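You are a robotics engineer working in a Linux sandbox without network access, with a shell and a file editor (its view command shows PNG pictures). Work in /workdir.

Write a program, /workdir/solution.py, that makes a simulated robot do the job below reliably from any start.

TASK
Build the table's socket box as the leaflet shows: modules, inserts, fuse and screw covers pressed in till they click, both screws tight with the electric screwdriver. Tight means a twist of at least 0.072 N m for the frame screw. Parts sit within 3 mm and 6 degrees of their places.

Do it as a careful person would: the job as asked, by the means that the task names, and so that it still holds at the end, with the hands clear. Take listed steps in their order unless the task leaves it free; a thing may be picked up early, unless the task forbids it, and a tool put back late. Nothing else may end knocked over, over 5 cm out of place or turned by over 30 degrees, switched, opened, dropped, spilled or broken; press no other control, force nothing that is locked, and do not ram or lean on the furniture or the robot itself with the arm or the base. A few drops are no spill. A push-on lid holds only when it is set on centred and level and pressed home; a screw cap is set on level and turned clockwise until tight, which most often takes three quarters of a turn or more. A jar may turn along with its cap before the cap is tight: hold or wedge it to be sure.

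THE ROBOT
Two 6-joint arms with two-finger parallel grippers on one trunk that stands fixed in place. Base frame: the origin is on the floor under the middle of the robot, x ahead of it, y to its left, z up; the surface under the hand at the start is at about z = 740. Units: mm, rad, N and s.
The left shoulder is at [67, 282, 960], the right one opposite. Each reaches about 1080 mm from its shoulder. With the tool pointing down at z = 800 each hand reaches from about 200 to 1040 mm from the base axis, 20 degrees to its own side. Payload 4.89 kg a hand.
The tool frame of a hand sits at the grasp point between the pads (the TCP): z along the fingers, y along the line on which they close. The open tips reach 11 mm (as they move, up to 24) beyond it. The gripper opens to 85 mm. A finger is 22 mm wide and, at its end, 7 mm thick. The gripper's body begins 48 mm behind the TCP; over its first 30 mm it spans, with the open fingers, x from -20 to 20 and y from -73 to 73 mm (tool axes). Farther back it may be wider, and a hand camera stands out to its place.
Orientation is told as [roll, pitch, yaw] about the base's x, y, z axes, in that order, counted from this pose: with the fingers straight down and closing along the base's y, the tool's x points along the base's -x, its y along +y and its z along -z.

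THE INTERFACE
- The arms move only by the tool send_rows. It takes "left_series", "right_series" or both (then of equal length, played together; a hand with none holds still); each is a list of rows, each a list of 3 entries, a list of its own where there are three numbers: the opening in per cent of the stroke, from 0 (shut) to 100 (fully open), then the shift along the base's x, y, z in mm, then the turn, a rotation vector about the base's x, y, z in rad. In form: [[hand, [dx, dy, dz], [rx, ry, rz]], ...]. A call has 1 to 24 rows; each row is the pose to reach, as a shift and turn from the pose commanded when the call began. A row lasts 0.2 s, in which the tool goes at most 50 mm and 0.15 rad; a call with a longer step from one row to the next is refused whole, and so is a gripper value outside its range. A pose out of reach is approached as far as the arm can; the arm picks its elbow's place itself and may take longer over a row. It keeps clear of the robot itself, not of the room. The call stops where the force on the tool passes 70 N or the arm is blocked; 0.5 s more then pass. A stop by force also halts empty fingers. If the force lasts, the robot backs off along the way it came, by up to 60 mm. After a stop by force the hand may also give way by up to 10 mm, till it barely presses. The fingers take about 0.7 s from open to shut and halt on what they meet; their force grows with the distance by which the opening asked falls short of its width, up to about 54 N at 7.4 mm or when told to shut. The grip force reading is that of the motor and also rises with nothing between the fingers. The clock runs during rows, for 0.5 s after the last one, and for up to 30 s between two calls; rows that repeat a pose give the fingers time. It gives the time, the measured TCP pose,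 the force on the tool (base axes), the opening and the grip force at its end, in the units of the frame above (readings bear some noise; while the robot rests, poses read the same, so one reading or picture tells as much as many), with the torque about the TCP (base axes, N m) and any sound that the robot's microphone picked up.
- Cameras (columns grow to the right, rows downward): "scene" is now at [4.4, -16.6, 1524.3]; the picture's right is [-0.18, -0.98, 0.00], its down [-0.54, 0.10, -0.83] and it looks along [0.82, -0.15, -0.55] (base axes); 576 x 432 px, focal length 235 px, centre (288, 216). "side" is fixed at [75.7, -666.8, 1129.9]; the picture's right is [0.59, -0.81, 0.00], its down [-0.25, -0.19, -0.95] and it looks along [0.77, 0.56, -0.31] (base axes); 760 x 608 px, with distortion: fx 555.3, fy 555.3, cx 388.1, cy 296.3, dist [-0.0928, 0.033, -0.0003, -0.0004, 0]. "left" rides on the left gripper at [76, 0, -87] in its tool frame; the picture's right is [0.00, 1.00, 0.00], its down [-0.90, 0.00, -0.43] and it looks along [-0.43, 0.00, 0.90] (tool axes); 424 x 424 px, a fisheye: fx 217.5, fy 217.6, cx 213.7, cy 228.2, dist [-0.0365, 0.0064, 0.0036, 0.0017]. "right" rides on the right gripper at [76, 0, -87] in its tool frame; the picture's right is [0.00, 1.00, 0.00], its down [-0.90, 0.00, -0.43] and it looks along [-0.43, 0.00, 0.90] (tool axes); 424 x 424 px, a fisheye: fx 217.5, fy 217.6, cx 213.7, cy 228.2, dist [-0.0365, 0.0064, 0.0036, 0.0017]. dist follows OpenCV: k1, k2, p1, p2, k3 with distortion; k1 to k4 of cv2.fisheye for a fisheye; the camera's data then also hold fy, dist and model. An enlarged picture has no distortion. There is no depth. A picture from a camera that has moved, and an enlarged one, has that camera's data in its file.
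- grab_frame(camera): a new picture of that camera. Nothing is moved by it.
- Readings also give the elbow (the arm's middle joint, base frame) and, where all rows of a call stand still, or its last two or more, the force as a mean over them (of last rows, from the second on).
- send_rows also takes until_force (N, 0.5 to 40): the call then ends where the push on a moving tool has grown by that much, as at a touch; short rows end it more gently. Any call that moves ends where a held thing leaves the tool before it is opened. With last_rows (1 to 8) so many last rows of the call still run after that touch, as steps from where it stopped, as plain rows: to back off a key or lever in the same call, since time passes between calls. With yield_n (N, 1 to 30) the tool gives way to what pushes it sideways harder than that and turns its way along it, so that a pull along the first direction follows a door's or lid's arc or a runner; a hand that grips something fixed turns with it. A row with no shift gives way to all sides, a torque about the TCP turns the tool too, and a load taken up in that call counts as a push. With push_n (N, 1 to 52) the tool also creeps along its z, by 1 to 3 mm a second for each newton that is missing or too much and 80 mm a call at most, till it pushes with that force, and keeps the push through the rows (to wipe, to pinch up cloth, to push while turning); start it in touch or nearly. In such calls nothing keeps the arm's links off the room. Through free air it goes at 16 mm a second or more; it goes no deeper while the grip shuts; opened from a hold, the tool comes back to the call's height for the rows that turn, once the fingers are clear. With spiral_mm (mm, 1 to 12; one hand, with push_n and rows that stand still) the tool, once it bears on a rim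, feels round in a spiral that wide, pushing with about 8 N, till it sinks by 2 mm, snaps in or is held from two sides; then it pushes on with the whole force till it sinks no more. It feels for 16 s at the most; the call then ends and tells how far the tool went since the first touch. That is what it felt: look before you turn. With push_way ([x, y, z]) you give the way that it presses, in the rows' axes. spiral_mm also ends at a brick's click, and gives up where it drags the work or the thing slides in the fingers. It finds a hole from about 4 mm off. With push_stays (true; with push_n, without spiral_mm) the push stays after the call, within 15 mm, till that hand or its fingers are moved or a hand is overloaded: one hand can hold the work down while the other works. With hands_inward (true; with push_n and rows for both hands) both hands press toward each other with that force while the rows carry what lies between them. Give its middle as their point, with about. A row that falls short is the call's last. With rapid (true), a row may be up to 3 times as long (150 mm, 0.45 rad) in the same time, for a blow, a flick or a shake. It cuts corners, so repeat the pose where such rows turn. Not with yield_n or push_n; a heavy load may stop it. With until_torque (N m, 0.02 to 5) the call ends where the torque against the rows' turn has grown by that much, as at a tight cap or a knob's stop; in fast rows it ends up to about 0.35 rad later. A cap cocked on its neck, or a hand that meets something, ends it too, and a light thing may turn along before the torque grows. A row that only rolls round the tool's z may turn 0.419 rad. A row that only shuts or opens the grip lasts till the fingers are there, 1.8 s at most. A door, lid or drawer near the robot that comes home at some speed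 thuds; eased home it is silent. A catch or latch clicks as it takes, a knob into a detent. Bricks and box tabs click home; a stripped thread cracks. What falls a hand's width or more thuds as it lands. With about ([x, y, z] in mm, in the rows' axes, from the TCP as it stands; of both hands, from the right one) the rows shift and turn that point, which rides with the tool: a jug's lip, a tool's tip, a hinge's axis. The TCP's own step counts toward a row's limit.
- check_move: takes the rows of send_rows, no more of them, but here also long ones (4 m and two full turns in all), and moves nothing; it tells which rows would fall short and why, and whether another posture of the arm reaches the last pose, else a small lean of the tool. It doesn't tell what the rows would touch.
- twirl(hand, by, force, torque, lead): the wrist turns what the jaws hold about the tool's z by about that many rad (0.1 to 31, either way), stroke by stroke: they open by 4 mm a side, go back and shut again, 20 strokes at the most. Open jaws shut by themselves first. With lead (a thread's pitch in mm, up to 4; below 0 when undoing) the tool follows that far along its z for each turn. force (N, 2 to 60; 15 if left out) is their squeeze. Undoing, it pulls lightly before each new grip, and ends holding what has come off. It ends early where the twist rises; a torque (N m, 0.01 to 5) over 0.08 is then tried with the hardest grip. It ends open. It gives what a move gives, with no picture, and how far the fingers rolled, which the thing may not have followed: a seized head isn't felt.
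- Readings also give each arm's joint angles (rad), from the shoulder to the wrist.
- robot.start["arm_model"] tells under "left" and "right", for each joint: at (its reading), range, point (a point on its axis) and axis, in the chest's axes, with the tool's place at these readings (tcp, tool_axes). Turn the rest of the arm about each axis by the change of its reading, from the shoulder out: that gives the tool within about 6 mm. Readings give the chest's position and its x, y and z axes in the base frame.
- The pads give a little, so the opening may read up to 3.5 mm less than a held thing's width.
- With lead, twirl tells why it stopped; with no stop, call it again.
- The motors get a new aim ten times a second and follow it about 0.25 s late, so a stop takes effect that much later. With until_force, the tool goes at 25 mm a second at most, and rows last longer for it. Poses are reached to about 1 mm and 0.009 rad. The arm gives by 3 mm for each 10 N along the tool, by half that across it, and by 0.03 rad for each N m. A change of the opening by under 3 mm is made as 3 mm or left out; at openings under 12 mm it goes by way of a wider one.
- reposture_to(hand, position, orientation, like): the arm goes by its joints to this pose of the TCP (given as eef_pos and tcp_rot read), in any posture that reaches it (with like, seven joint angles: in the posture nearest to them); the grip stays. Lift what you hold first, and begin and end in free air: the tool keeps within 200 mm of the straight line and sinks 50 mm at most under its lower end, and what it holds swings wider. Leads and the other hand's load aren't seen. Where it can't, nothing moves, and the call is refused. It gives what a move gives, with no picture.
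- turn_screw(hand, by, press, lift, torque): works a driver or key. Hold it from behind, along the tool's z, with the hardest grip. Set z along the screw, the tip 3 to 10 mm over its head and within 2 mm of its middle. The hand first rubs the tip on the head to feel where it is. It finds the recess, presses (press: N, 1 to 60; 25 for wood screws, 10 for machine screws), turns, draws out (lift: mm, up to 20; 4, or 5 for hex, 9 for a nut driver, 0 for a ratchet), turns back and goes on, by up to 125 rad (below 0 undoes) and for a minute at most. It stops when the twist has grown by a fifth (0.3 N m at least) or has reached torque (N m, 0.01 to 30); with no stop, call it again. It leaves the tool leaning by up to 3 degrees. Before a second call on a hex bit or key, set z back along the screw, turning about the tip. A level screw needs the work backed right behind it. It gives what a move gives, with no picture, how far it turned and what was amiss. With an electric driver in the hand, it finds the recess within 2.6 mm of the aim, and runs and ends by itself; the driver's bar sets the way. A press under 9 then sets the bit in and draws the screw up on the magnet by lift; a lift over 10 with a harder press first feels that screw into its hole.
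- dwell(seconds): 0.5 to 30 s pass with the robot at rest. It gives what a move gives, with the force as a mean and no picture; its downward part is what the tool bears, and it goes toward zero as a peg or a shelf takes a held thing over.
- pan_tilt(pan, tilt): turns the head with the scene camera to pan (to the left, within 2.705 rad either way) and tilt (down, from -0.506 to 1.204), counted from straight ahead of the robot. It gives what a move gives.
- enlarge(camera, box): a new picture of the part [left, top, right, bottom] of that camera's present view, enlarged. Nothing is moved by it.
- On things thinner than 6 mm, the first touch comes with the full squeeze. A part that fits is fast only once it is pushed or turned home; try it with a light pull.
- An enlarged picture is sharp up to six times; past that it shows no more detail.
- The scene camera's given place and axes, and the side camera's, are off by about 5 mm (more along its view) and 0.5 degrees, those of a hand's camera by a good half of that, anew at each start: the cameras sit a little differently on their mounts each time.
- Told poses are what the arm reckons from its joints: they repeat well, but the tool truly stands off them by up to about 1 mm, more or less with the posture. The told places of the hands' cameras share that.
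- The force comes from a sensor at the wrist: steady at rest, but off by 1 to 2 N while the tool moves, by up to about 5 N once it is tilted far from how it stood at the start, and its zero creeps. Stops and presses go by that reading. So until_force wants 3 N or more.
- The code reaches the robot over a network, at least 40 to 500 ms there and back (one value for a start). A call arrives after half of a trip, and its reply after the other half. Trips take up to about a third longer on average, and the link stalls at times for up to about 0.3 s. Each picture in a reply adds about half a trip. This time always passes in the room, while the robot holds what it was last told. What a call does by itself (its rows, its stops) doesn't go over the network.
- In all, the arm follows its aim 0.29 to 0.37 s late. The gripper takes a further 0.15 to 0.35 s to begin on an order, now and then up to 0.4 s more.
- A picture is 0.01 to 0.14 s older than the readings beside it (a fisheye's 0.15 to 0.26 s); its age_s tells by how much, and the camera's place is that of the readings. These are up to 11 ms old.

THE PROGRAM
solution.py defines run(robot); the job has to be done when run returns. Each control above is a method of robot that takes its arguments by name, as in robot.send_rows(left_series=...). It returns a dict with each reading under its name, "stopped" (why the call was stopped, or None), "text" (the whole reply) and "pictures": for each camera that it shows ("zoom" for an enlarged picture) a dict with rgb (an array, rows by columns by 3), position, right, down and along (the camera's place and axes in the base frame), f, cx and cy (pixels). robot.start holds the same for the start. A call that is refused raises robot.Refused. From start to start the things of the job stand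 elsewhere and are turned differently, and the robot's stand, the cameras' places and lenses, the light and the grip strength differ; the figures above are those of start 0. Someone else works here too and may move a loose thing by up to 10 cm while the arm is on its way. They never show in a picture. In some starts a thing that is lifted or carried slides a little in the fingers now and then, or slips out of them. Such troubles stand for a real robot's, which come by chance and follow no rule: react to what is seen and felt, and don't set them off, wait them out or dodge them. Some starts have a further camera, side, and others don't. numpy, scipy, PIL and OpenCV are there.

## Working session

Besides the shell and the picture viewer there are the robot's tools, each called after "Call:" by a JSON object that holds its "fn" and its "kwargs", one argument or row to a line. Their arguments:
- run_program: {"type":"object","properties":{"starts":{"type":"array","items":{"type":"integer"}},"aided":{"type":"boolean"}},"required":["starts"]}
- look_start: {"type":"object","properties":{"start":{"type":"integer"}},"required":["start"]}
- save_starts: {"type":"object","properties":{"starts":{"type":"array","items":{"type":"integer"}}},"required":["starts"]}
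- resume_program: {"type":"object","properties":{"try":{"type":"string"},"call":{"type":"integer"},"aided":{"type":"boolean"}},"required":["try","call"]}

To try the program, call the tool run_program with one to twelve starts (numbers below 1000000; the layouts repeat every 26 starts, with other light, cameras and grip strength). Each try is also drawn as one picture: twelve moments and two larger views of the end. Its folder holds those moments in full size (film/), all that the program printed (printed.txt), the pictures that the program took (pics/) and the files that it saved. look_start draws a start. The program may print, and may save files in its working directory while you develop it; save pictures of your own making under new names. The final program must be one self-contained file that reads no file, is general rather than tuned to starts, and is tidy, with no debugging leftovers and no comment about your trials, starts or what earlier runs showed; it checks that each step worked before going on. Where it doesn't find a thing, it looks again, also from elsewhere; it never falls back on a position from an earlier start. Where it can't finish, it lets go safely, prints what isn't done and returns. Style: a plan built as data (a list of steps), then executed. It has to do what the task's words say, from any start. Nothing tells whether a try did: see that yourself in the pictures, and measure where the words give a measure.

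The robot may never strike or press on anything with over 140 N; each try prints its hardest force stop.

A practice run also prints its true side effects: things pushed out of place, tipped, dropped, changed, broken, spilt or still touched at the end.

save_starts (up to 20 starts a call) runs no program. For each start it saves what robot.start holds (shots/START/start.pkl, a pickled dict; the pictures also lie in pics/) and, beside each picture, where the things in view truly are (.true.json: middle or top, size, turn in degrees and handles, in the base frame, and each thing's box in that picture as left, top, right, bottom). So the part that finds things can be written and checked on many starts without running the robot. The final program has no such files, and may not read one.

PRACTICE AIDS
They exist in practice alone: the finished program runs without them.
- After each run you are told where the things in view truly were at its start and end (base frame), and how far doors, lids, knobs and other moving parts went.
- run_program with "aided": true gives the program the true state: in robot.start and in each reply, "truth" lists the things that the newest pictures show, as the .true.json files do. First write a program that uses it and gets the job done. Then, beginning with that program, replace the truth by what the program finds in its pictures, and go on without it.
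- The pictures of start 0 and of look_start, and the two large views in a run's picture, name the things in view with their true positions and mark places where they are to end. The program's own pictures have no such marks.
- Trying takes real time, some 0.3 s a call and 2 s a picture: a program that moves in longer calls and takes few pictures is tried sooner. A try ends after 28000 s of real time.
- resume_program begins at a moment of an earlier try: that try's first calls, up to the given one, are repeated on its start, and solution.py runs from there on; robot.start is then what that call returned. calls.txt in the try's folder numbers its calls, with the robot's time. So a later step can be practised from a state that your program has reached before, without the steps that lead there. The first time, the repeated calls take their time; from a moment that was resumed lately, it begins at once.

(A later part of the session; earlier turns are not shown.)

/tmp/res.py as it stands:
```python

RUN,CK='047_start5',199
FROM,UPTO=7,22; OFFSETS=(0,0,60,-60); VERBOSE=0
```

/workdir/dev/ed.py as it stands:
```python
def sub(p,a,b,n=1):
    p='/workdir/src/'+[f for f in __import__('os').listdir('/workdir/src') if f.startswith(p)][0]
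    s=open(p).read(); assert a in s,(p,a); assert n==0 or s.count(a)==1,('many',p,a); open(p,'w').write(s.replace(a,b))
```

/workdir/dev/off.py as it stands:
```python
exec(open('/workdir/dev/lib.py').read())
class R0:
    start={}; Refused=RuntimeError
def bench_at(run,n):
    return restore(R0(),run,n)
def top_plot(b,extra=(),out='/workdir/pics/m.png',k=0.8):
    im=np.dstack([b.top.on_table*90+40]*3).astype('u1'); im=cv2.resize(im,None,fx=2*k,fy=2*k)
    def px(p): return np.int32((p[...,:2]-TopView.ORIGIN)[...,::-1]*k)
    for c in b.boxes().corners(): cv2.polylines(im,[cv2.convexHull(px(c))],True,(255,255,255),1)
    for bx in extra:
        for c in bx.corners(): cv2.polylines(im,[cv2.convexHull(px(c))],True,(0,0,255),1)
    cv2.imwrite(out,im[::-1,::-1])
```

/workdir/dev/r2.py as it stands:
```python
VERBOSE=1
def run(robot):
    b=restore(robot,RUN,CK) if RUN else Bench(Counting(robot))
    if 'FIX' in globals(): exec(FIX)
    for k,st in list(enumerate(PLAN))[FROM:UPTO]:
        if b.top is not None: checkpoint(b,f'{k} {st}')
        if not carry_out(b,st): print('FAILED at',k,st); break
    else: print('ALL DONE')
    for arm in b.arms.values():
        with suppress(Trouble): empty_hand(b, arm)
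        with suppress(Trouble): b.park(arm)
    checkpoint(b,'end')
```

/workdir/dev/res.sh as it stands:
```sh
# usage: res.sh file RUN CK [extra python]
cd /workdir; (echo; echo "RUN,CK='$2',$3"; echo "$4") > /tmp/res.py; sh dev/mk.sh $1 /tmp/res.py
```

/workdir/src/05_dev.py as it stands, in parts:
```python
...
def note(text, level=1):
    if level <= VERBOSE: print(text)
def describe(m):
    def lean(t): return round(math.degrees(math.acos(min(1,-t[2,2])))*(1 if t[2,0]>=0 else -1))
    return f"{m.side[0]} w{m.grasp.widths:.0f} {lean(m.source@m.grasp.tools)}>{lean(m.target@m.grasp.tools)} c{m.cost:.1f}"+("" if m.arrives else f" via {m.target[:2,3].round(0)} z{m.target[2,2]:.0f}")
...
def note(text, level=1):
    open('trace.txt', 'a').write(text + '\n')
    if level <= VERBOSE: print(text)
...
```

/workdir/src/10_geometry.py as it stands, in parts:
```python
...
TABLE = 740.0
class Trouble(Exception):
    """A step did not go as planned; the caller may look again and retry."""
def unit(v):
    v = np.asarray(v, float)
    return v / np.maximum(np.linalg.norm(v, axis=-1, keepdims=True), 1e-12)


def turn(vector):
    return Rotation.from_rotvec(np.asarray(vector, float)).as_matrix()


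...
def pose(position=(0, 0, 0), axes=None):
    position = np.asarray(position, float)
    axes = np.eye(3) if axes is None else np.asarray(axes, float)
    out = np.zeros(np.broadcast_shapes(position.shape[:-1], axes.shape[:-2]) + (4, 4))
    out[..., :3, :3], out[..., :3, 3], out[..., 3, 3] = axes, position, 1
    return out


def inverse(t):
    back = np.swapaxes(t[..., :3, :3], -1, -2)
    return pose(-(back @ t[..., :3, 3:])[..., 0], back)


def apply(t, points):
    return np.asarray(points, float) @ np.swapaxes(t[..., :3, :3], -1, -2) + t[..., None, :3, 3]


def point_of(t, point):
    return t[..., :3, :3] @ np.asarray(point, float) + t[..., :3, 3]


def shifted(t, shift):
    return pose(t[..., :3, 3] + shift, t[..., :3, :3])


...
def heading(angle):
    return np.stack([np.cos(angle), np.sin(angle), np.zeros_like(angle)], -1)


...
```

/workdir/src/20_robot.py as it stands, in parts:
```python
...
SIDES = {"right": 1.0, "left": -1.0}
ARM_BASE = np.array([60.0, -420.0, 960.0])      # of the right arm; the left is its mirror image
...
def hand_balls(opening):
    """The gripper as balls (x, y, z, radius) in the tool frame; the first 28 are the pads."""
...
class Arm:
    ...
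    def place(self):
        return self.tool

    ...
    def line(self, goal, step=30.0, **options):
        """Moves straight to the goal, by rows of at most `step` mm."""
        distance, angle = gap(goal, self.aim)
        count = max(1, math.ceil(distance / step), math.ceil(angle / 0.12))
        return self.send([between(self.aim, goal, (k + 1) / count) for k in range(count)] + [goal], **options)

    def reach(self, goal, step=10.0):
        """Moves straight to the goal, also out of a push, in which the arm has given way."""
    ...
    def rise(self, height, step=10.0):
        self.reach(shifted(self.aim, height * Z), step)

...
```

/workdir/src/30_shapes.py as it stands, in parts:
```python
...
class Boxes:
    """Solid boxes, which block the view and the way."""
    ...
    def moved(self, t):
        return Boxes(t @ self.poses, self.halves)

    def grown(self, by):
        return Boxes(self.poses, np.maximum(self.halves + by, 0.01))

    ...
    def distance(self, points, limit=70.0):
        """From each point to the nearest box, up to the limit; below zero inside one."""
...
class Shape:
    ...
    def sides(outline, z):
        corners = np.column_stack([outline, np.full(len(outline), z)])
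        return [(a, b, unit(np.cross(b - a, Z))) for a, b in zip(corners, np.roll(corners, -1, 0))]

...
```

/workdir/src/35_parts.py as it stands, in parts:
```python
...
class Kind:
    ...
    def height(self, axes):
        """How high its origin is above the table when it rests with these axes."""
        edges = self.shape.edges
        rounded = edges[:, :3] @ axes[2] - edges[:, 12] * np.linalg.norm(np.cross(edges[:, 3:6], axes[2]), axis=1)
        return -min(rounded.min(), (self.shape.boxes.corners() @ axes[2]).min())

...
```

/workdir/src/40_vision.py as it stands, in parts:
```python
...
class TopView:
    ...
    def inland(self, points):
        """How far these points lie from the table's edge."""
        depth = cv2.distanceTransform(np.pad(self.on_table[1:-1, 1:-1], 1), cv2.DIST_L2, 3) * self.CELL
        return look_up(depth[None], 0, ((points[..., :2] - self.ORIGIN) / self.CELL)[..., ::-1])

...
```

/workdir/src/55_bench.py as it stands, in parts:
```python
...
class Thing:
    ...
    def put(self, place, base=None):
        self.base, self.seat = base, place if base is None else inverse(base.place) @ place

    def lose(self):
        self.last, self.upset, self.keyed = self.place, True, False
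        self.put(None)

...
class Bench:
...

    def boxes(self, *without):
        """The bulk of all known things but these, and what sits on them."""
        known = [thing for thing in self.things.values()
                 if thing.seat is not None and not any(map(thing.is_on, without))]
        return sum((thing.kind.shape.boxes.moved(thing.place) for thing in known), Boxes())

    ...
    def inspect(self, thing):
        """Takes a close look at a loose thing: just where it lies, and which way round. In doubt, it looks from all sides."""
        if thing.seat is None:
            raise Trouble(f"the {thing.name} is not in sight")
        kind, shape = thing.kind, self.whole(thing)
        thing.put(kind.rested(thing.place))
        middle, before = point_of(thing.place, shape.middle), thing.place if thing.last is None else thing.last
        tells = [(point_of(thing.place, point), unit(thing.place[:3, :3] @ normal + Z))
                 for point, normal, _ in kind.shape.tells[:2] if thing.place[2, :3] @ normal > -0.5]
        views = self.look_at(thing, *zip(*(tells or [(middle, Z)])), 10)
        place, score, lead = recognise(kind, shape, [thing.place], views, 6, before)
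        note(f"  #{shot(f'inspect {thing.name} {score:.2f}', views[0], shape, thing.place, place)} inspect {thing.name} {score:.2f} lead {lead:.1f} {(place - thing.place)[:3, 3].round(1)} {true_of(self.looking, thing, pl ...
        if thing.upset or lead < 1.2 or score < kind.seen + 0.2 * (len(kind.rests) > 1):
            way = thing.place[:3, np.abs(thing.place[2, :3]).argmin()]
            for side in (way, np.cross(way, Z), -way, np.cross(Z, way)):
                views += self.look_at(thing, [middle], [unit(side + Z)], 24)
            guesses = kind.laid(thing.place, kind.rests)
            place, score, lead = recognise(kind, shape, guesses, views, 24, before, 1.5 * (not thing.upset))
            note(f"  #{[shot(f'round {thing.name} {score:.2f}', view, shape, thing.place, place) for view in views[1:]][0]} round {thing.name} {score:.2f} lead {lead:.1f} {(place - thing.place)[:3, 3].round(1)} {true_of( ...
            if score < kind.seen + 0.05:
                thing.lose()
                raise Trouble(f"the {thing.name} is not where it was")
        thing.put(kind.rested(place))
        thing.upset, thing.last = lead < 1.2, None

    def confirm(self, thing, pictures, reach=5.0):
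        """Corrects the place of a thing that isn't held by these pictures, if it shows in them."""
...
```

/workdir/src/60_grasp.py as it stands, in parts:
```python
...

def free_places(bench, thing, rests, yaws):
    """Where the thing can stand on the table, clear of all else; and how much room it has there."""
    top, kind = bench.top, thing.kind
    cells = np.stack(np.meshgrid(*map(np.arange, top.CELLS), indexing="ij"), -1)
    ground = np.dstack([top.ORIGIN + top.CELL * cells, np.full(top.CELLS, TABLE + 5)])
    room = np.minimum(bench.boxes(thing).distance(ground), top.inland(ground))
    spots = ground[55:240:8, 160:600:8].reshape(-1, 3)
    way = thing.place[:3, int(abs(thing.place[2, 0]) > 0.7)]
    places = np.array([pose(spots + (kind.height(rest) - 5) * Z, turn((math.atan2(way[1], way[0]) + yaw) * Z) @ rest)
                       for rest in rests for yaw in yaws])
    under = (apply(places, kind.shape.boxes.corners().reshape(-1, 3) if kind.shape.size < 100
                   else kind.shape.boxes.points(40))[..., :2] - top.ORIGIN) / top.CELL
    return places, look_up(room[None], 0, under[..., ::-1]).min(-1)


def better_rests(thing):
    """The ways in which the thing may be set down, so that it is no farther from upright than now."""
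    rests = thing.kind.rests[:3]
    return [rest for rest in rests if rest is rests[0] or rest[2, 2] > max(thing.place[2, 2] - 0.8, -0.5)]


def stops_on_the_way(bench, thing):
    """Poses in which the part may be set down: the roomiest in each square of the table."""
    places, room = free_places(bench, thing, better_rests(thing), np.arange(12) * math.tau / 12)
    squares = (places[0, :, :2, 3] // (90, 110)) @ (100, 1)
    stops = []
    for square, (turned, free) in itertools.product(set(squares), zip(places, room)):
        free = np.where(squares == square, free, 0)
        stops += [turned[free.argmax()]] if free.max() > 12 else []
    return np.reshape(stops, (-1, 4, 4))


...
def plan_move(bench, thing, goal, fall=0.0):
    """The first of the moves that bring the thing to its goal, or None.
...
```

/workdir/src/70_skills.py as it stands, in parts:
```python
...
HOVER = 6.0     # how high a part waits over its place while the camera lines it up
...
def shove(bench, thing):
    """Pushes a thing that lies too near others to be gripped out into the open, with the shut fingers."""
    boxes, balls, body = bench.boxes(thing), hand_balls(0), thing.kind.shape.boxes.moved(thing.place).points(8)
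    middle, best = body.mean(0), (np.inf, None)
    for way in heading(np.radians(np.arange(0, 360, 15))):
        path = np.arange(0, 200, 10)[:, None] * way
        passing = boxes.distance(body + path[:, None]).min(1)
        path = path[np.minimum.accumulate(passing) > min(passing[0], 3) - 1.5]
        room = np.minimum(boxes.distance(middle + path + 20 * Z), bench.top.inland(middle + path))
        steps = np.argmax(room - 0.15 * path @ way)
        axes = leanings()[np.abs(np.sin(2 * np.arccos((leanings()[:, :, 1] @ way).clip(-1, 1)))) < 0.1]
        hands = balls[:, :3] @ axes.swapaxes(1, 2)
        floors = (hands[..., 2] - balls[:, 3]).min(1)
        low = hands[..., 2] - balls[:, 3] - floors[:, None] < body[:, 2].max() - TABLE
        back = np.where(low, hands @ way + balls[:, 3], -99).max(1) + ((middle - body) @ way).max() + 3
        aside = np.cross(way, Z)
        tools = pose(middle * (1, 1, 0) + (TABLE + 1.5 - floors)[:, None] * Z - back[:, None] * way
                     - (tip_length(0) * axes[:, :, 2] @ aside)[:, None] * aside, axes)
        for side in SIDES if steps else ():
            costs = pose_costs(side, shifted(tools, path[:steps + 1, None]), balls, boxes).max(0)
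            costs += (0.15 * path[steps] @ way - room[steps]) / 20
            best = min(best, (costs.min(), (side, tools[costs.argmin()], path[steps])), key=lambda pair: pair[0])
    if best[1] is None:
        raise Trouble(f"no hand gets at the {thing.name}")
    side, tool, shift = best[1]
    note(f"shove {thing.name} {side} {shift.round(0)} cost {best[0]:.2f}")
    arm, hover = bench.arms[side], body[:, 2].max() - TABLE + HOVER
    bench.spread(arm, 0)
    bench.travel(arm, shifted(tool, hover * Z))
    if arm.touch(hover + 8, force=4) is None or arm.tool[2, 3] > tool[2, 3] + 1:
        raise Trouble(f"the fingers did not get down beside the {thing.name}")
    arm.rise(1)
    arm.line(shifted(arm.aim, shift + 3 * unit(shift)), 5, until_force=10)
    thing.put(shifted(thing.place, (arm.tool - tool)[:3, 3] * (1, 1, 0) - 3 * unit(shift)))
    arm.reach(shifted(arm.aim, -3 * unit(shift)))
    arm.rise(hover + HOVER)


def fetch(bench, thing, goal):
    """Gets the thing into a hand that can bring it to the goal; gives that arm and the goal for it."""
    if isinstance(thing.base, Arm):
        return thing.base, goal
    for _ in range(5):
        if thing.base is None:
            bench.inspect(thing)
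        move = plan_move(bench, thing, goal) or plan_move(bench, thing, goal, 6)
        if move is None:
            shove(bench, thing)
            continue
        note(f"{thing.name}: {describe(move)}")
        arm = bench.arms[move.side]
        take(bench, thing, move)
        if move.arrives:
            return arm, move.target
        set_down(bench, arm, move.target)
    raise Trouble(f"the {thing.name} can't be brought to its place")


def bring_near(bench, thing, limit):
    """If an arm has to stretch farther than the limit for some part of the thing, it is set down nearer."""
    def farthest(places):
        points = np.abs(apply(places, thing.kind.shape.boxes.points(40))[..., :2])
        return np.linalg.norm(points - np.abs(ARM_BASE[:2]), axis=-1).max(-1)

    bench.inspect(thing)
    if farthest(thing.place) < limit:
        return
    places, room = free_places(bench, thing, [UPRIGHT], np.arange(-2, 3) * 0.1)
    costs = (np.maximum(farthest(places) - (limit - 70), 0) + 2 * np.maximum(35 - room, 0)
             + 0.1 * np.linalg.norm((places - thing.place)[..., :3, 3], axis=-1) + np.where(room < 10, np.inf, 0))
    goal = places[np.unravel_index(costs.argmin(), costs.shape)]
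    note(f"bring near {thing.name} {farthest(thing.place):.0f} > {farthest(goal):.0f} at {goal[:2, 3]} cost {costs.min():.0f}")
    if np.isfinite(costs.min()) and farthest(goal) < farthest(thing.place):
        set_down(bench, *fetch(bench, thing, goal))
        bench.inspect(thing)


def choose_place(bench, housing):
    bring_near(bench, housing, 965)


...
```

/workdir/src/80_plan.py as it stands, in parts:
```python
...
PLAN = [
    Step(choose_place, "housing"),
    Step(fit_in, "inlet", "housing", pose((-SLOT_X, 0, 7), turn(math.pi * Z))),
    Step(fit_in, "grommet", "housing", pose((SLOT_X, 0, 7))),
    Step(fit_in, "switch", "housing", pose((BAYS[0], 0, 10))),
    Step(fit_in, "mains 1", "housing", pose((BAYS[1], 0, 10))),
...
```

```bash
cd /workdir; cat >> dev/ed.py <<'EOF'
def cut(p,a,b,new=''):
    p='/workdir/src/'+[f for f in __import__('os').listdir('/workdir/src') if f.startswith(p)][0]
    s=open(p).read(); i=s.index(a); j=s.index(b,i); open(p,'w').write(s[:i]+new+s[j:])
EOF
cp -r src /tmp/src_bak1
cat > /tmp/p4.py <<'EOF'
exec(open('/workdir/dev/ed.py').read())
cut('60','def free_places(','    under = (apply(','''def laid_along(thing, rests, yaws):
    """The axes of the thing in these ways of lying, turned by these angles from its heading."""
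    way = thing.place[:3, int(abs(thing.place[2, 0]) > 0.7)]
    return [turn((math.atan2(way[1], way[0]) + yaw) * Z) @ rest for rest in rests for yaw in yaws]


def free_places(top, kind, ways, boxes):
    """Where a thing can lie on the table with these axes, and how much room it has there."""
    cells = np.stack(np.meshgrid(*map(np.arange, top.CELLS), indexing="ij"), -1)
    ground = np.dstack([top.ORIGIN + top.CELL * cells, np.full(top.CELLS, TABLE + 5)])
    room = np.minimum(boxes.distance(ground), top.inland(ground))
    spots = ground[55:240:8, 160:600:8].reshape(-1, 3)
    places = np.array([pose(spots + (kind.height(axes) - 5) * Z, axes) for axes in ways])
''')
sub('60','''    places, room = free_places(bench, thing, better_rests(thing), np.arange(12) * math.tau / 12)
''','''    ways = laid_along(thing, better_rests(thing), np.arange(12) * math.tau / 12)
    places, room = free_places(bench.top, thing.kind, ways, bench.boxes(thing))
''')
cut('70','def bring_near(','def choose_place','''def stretch_for(thing, places):
    """How far an arm has to stretch for the farthest part of the thing, at each of these places."""
    points = np.abs(apply(places, thing.kind.shape.boxes.points(40))[..., :2])
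    return np.linalg.norm(points - np.abs(ARM_BASE[:2]), axis=-1).max(-1)


def relocate(bench, thing, limit=900, kept=Boxes()):
    """Sets the thing down in a roomy place within this stretch, clear of what is kept; False if that can't be done.

    Small things make way for a large one.
    """
    shape, ways = thing.kind.shape, laid_along(thing, thing.kind.rests[:1], np.arange(-2, 3) * 0.1)
    small = [other for other in bench.movable() if other.kind.shape.size < 100 < shape.size]
    places, room = free_places(bench.top, thing.kind, ways, bench.boxes(thing, *small) + kept)
    crowding = [shape.boxes.distance(point_of(inverse(places), other.place[:3, 3])) < other.kind.shape.size / 2 + 15
                for other in small]
    costs = (np.maximum(stretch_for(thing, places) - (limit - 70), 0) + 2 * np.maximum(35 - room, 0) + 40 * sum(crowding)
             + 0.1 * np.linalg.norm((places - thing.place)[..., :3, 3], axis=-1) + np.where(room < 10, np.inf, 0))
    best = np.unravel_index(costs.argmin(), costs.shape)
    note(f"relocate {thing.name} {stretch_for(thing, thing.place):.0f} > {stretch_for(thing, places[best]):.0f} at {places[best][:2, 3]} cost {costs.min():.0f} {[other.name for other, where in zip(small, crowding) if where[best]]}")
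    possible = np.isfinite(costs[best]) and all(relocate(bench, other, kept=shape.boxes.moved(places[best]))
                                                for other, where in zip(small, crowding) if where[best])
    if not (possible and plan_move(bench, thing, places[best])):
        return False
    set_down(bench, *fetch(bench, thing, places[best]))
    return True


def make_room(bench, thing):
    """Takes away the nearest thing that keeps the hands from this one."""
    body = thing.kind.shape.boxes.moved(thing.place)
    distances = {other: other.kind.shape.boxes.moved(other.place).distance(body.points()).min()
                 for other in bench.movable() if other is not thing}
    near = [other for other in sorted(distances, key=distances.get) if distances[other] < 50]
    if not any(relocate(bench, other, kept=body.grown(40)) for other in near):
        raise Trouble(f"no hand gets at the {thing.name}")


def bring_near(bench, thing, limit):
    """Stands the thing upright where no arm has to stretch farther than the limit for it, unless it stands so."""
    if not bench.inspect(thing) or stretch_for(thing, thing.place) > limit or thing.place[2, 2] < 0.9:
        relocate(bench, thing, limit)
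        if not bench.inspect(thing) or thing.place[2, 2] < 0.9:
            raise Trouble(f"the {thing.name} does not stand upright")


''')
sub('55','''    def boxes(self, *without):''','''    def movable(self):
        """The known parts that lie on the table."""
        return [thing for thing in self.things.values() if thing.kind.holds and thing.base is None and thing.seat is not None]

    def boxes(self, *without):''')
sub('55','''        """Takes a close look at a loose thing: just where it lies, and which way round. In doubt, it looks from all sides."""''',
'''        """Takes a close look at a loose thing: just where it lies, and which way round. In doubt, it looks from all sides.

        False if it is there, but lies in none of its usual ways, as when it leans on something.
        """''')
sub('55','''            if score < kind.seen + 0.05:
                thing.lose()
''','''            if score < kind.seen + 0.05:
                if thing.upset and thing.last is not None and score > 0.3:
                    return False
                thing.lose()
''')
sub('55','''        thing.upset, thing.last = lead < 1.2, None
''','''        thing.upset, thing.last = lead < 1.2, None
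        return True
''')
sub('70','''    for _ in range(5):
        if thing.base is None:
            bench.inspect(thing)
        move = plan_move(bench, thing, goal) or plan_move(bench, thing, goal, 6)
        if move is None:
            shove(bench, thing)
            continue
''','''    for _ in range(6):
        known = thing.base is not None or bench.inspect(thing)
        move = known and (plan_move(bench, thing, goal) or plan_move(bench, thing, goal, 6))
        if not move:
            if not shove(bench, thing):
                make_room(bench, thing)
            continue
''')
sub('70','''    """Pushes a thing that lies too near others to be gripped out into the open, with the shut fingers."""
    boxes, balls, body = bench.boxes(thing), hand_balls(0), thing.kind.shape.boxes.moved(thing.place).points(8)
    middle, best = body.mean(0), (np.inf, None)
''','''    """Pushes a thing that lies too near others out into the open, with the shut fingers; False if none gets behind it."""
    boxes, balls, body = bench.boxes(thing), hand_balls(0), thing.kind.shape.boxes.moved(thing.place).points(8)
    middle, slack, best = body.mean(0), 3 + 3 * thing.upset, (np.inf, None)
''')
sub('70','''        steps = np.argmax(room - 0.15 * path @ way)
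''','''        steps = np.argmax(room - 0.15 * path @ way - 999 * (path @ way < 15))
''')
sub('70',"((middle - body) @ way).max() + 3\n","((middle - body) @ way).max() + slack\n")
sub('70',"for side in SIDES if steps else ():","for side in SIDES if steps > 1 else ():")
sub('70','''    if best[1] is None:
        raise Trouble(f"no hand gets at the {thing.name}")
    side, tool, shift''','''    if best[1] is None:
        return False
    side, tool, shift''')
sub('70','''    arm.line(shifted(arm.aim, shift + 3 * unit(shift)), 5, until_force=10)
    thing.put(shifted(thing.place, (arm.tool - tool)[:3, 3] * (1, 1, 0) - 3 * unit(shift)))
    arm.reach(shifted(arm.aim, -3 * unit(shift)))
    arm.rise(hover + HOVER)
''','''    arm.line(shifted(arm.aim, shift + slack * unit(shift)), 5, until_force=10)
    thing.put(shifted(thing.place, (arm.tool - tool)[:3, 3] * (1, 1, 0) - slack * unit(shift)))
    thing.upset, thing.last = True, None
    arm.reach(shifted(arm.aim, -3 * unit(shift)))
    arm.rise(hover + HOVER)
    return True
''')
EOF
python3 /tmp/p4.py
cat > dev/t39.py <<'EOF'
exec(open('/workdir/dev/off.py').read())
import time
b=bench_at('047_start0',34)
def fetch(bench,thing,goal):
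    m=plan_move(bench,thing,goal); print('  fetch',thing.name,m and describe(m)); thing.put(goal); return None,None
def set_down(*a): pass
t=time.time(); print(relocate(b,b['housing'],965),time.time()-t)
top_plot(b)
for k,st in enumerate(PLAN):
    if st.base and st.skill is not tighten and st.thing!='driver':
        th,base=b[st.thing],b[st.base]
        goal=shifted(base.place@st.seat,(th.kind.sink-th.kind.guided)*Z)
        m=plan_move(b,th,goal); print(k,st.thing,m and describe(m)); th.put(base.place@st.seat,base)
EOF
cat dev/mk.sh; head -20 dev/lib.py; python3 dev/t39.py
```

```text
cd /workdir; cat src/*.py "$@" > solution.py; python3 -c "import solution"
import glob,pickle,sys,json,os,time
exec('\n'.join(open(f).read() for f in sorted(glob.glob('/workdir/src/*.py'))))
np.set_printoptions(suppress=True,precision=2,linewidth=170)
def pic(d): return Picture(d['rgb'],d['place'],d['f'],d['centre'],d['tool'],d['opening'])
def load(folder):
    d=pickle.load(open(folder+'/data.pkl','rb'))
    return [pic(p) for p in d['survey']],{s:[pic(p) for p in v] for s,v in d['fingers'].items()}
def sheet(ims,cols,out='/workdir/pics/m.png',size=None,rot=False,labels=None):
    ims=[np.ascontiguousarray(i[::-1,::-1] if rot else i) for i in ims]
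    if size: ims=[cv2.resize(i,(size,int(size*i.shape[0]/i.shape[1])),interpolation=cv2.INTER_AREA if size<i.shape[1] else cv2.INTER_CUBIC) for i in ims]
    H=max(i.shape[0] for i in ims);W=max(i.shape[1] for i in ims)
    M=np.zeros(((len(ims)+cols-1)//cols*H,cols*W,3),np.uint8)
    for k,im in enumerate(ims):
        if labels: im=im.copy(); cv2.putText(im,str(labels[k]),(3,12),0,0.4,(255,255,0),1)
        M[k//cols*H:k//cols*H+im.shape[0],k%cols*W:k%cols*W+im.shape[1]]=im
    cv2.imwrite(out,M[:,:,::-1])
def truths(s):
    T={}
    for f in glob.glob(f'/workdir/shots/{s}/pics/*.true.json'):
        for t in json.load(open(f))['things']: T[(t['name'],tuple(t['centre']))]=t
relocate housing 1045 > 799 at [798. 376.] cost 89 ['mains 1']
relocate mains 1 740 > 718 at [718. 216.] cost 14 []
  fetch mains 1 l w45 0>0 c0.1
  fetch housing r w3 -30>-30 c4.7 via [958. -56.] z1
True 5.118528127670288
1 inlet l w30 0>0 c0.7
2 grommet r w17 30>30 c0.9
3 switch l w45 0>0 c0.1
4 mains 1 l w45 0>0 c0.1
5 mains 2 l w45 -15>-15 c0.3
6 charger l w45 0>0 c0.1
7 grey carrier l w45 0>0 c0.1
8 beige carrier l w45 0>0 c0.1
9 fuse r w12 0>0 c4.1 via [ 686. -104.] z0
10 blue insert r w17 -30>60 c2.8 via [798. 104.] z1
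11 yellow insert r w17 -30>60 c2.8
12 purple insert r w17 -30>60 c2.7
13 green insert r w17 -30>60 c2.6
14 frame l w56 0>0 c0.6
15 screw 1 r w9 -9>-9 c4.1 via [718.   8.] z0
16 screw 2 r w9 6>6 c4.1 via [ 750. -216.] z0
20 cover 1 l w16 30>30 c1.4
21 cover 2 r w16 30>30 c1.4
```

```bash
cd /workdir; python3 - <<'EOF'
exec(open('/workdir/dev/ed.py').read())
sub('70',"+ 0.1 * np.linalg.norm((places - thing.place)[..., :3, 3], axis=-1) + np.where(room < 10","+ 0.3 * np.linalg.norm((places - thing.place)[..., :3, 3], axis=-1) + np.where(room < 10")
EOF
python3 dev/t39.py
```

```text
relocate housing 1045 > 1007 at [958. -72.] cost 121 []
  fetch housing r w3 -30>-30 c2.3
True 2.6675729751586914
1 inlet r w17 0>0 c1.9 via [846. -40.] z1
2 grommet r w17 -15>-15 c0.5
3 switch l w45 15>15 c0.5
4 mains 1 l w45 30>30 c1.2
5 mains 2 l w45 30>30 c1.7
6 charger l w45 0>0 c2.1 via [766.   8.] z1
7 grey carrier l w45 0>0 c2.1 via [782. -40.] z1
8 beige carrier r w45 -15>-15 c0.6
9 fuse r w12 -30>60 c2.7
10 blue insert r w17 -30>60 c2.9 via [ 782. -264.] z1
11 yellow insert r w17 -30>60 c3.1 via [ 750. -328.] z1
12 purple insert r w17 -30>60 c3.0 via [ 830. -232.] z1
13 green insert r w17 -30>60 c3.1 via [ 750. -376.] z1
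14 frame None
15 screw 1 r w9 -9>-9 c4.0 via [ 814. -104.] z0
16 screw 2 r w9 -6>-6 c4.0 via [ 958. -440.] z0
20 cover 1 l w16 30>30 c1.4
21 cover 2 r w16 15>15 c1.2
```

View /workdir/pics/m.png

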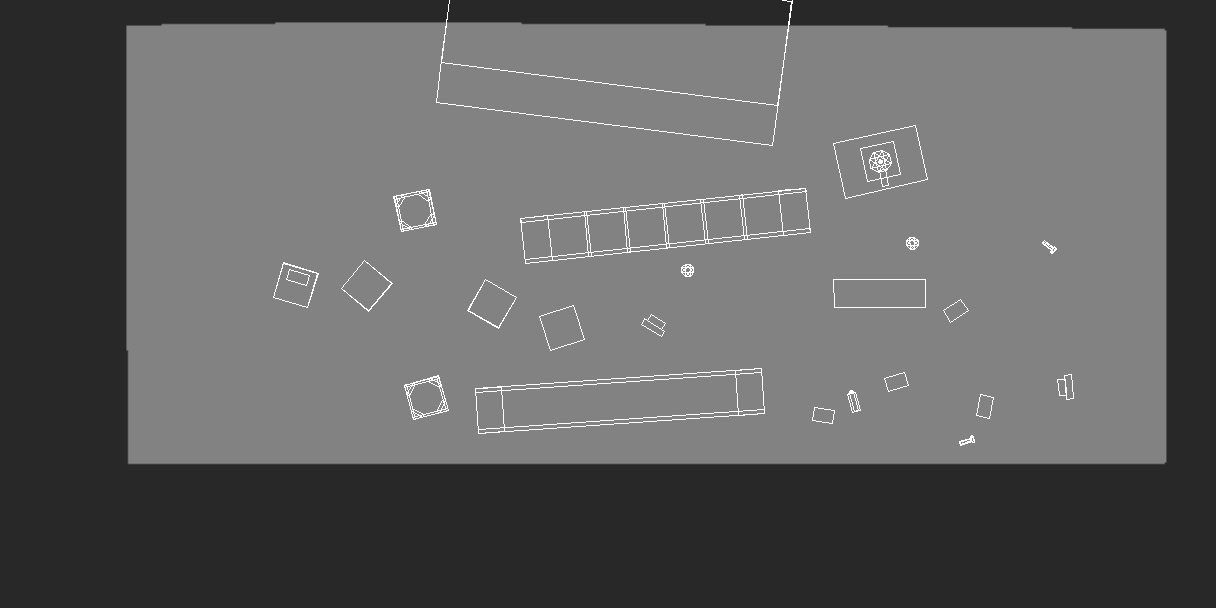

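```bash
cd /workdir; python3 - <<'EOF'
exec(open('/workdir/dev/ed.py').read())
cut('70','    costs = (np.maximum(stretch_for(thing, places) - (limit - 70), 0)','    best = np.unravel','''    spare = limit - stretch_for(thing, places)
    costs = (np.maximum(70 - spare, 0) + 2 * np.maximum(35 - room, 0) + np.where((room < 10) | (spare < 15), np.inf, 0)
             + 40 * sum(crowding) + 0.3 * np.linalg.norm((places - thing.place)[..., :3, 3], axis=-1))
''')
EOF
python3 dev/t39.py
```

```text
relocate housing 1045 > 887 at [830. -88.] cost 162 ['beige carrier', 'inlet']
relocate beige carrier 883 > 824 at [830. 232.] cost 52 []
  fetch beige carrier l w45 0>0 c0.1
relocate inlet 867 > 795 at [798. 152.] cost 78 []
  fetch inlet r w17 15>15 c0.3
  fetch housing r w3 -30>-30 c2.3
True 6.095572471618652
1 inlet l w17 0>0 c0.2
2 grommet r w17 0>0 c0.2
3 switch l w45 0>0 c0.1
4 mains 1 l w45 0>0 c0.1
5 mains 2 l w45 -15>-15 c0.3
6 charger l w45 15>15 c0.4
7 grey carrier l w45 30>30 c0.6
8 beige carrier l w45 45>45 c1.1
9 fuse r w12 -30>60 c2.7
10 blue insert r w17 60>-30 c2.4
11 yellow insert r w17 -30>60 c2.7 via [ 750. -328.] z1
12 purple insert r w17 -30>60 c2.7
13 green insert r w17 -30>60 c2.5
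14 frame l w5 0>0 c2.5 via [718.   8.] z1
15 screw 1 r w9 -9>-9 c4.0 via [ 718. -440.] z0
16 screw 2 r w9 6>6 c4.0 via [ 814. -328.] z0
20 cover 1 r w16 15>15 c0.9
21 cover 2 r w16 0>0 c0.5
```

```bash
cd /workdir; sh dev/res.sh dev/r2.py '' 0 "FROM,UPTO=0,22; OFFSETS=(0,0,60,-60); VERBOSE=0"; tail -5 solution.py
```

```text
        with suppress(Trouble): b.park(arm)
    checkpoint(b,'end')

RUN,CK='',0
FROM,UPTO=0,22; OFFSETS=(0,0,60,-60); VERBOSE=0
```

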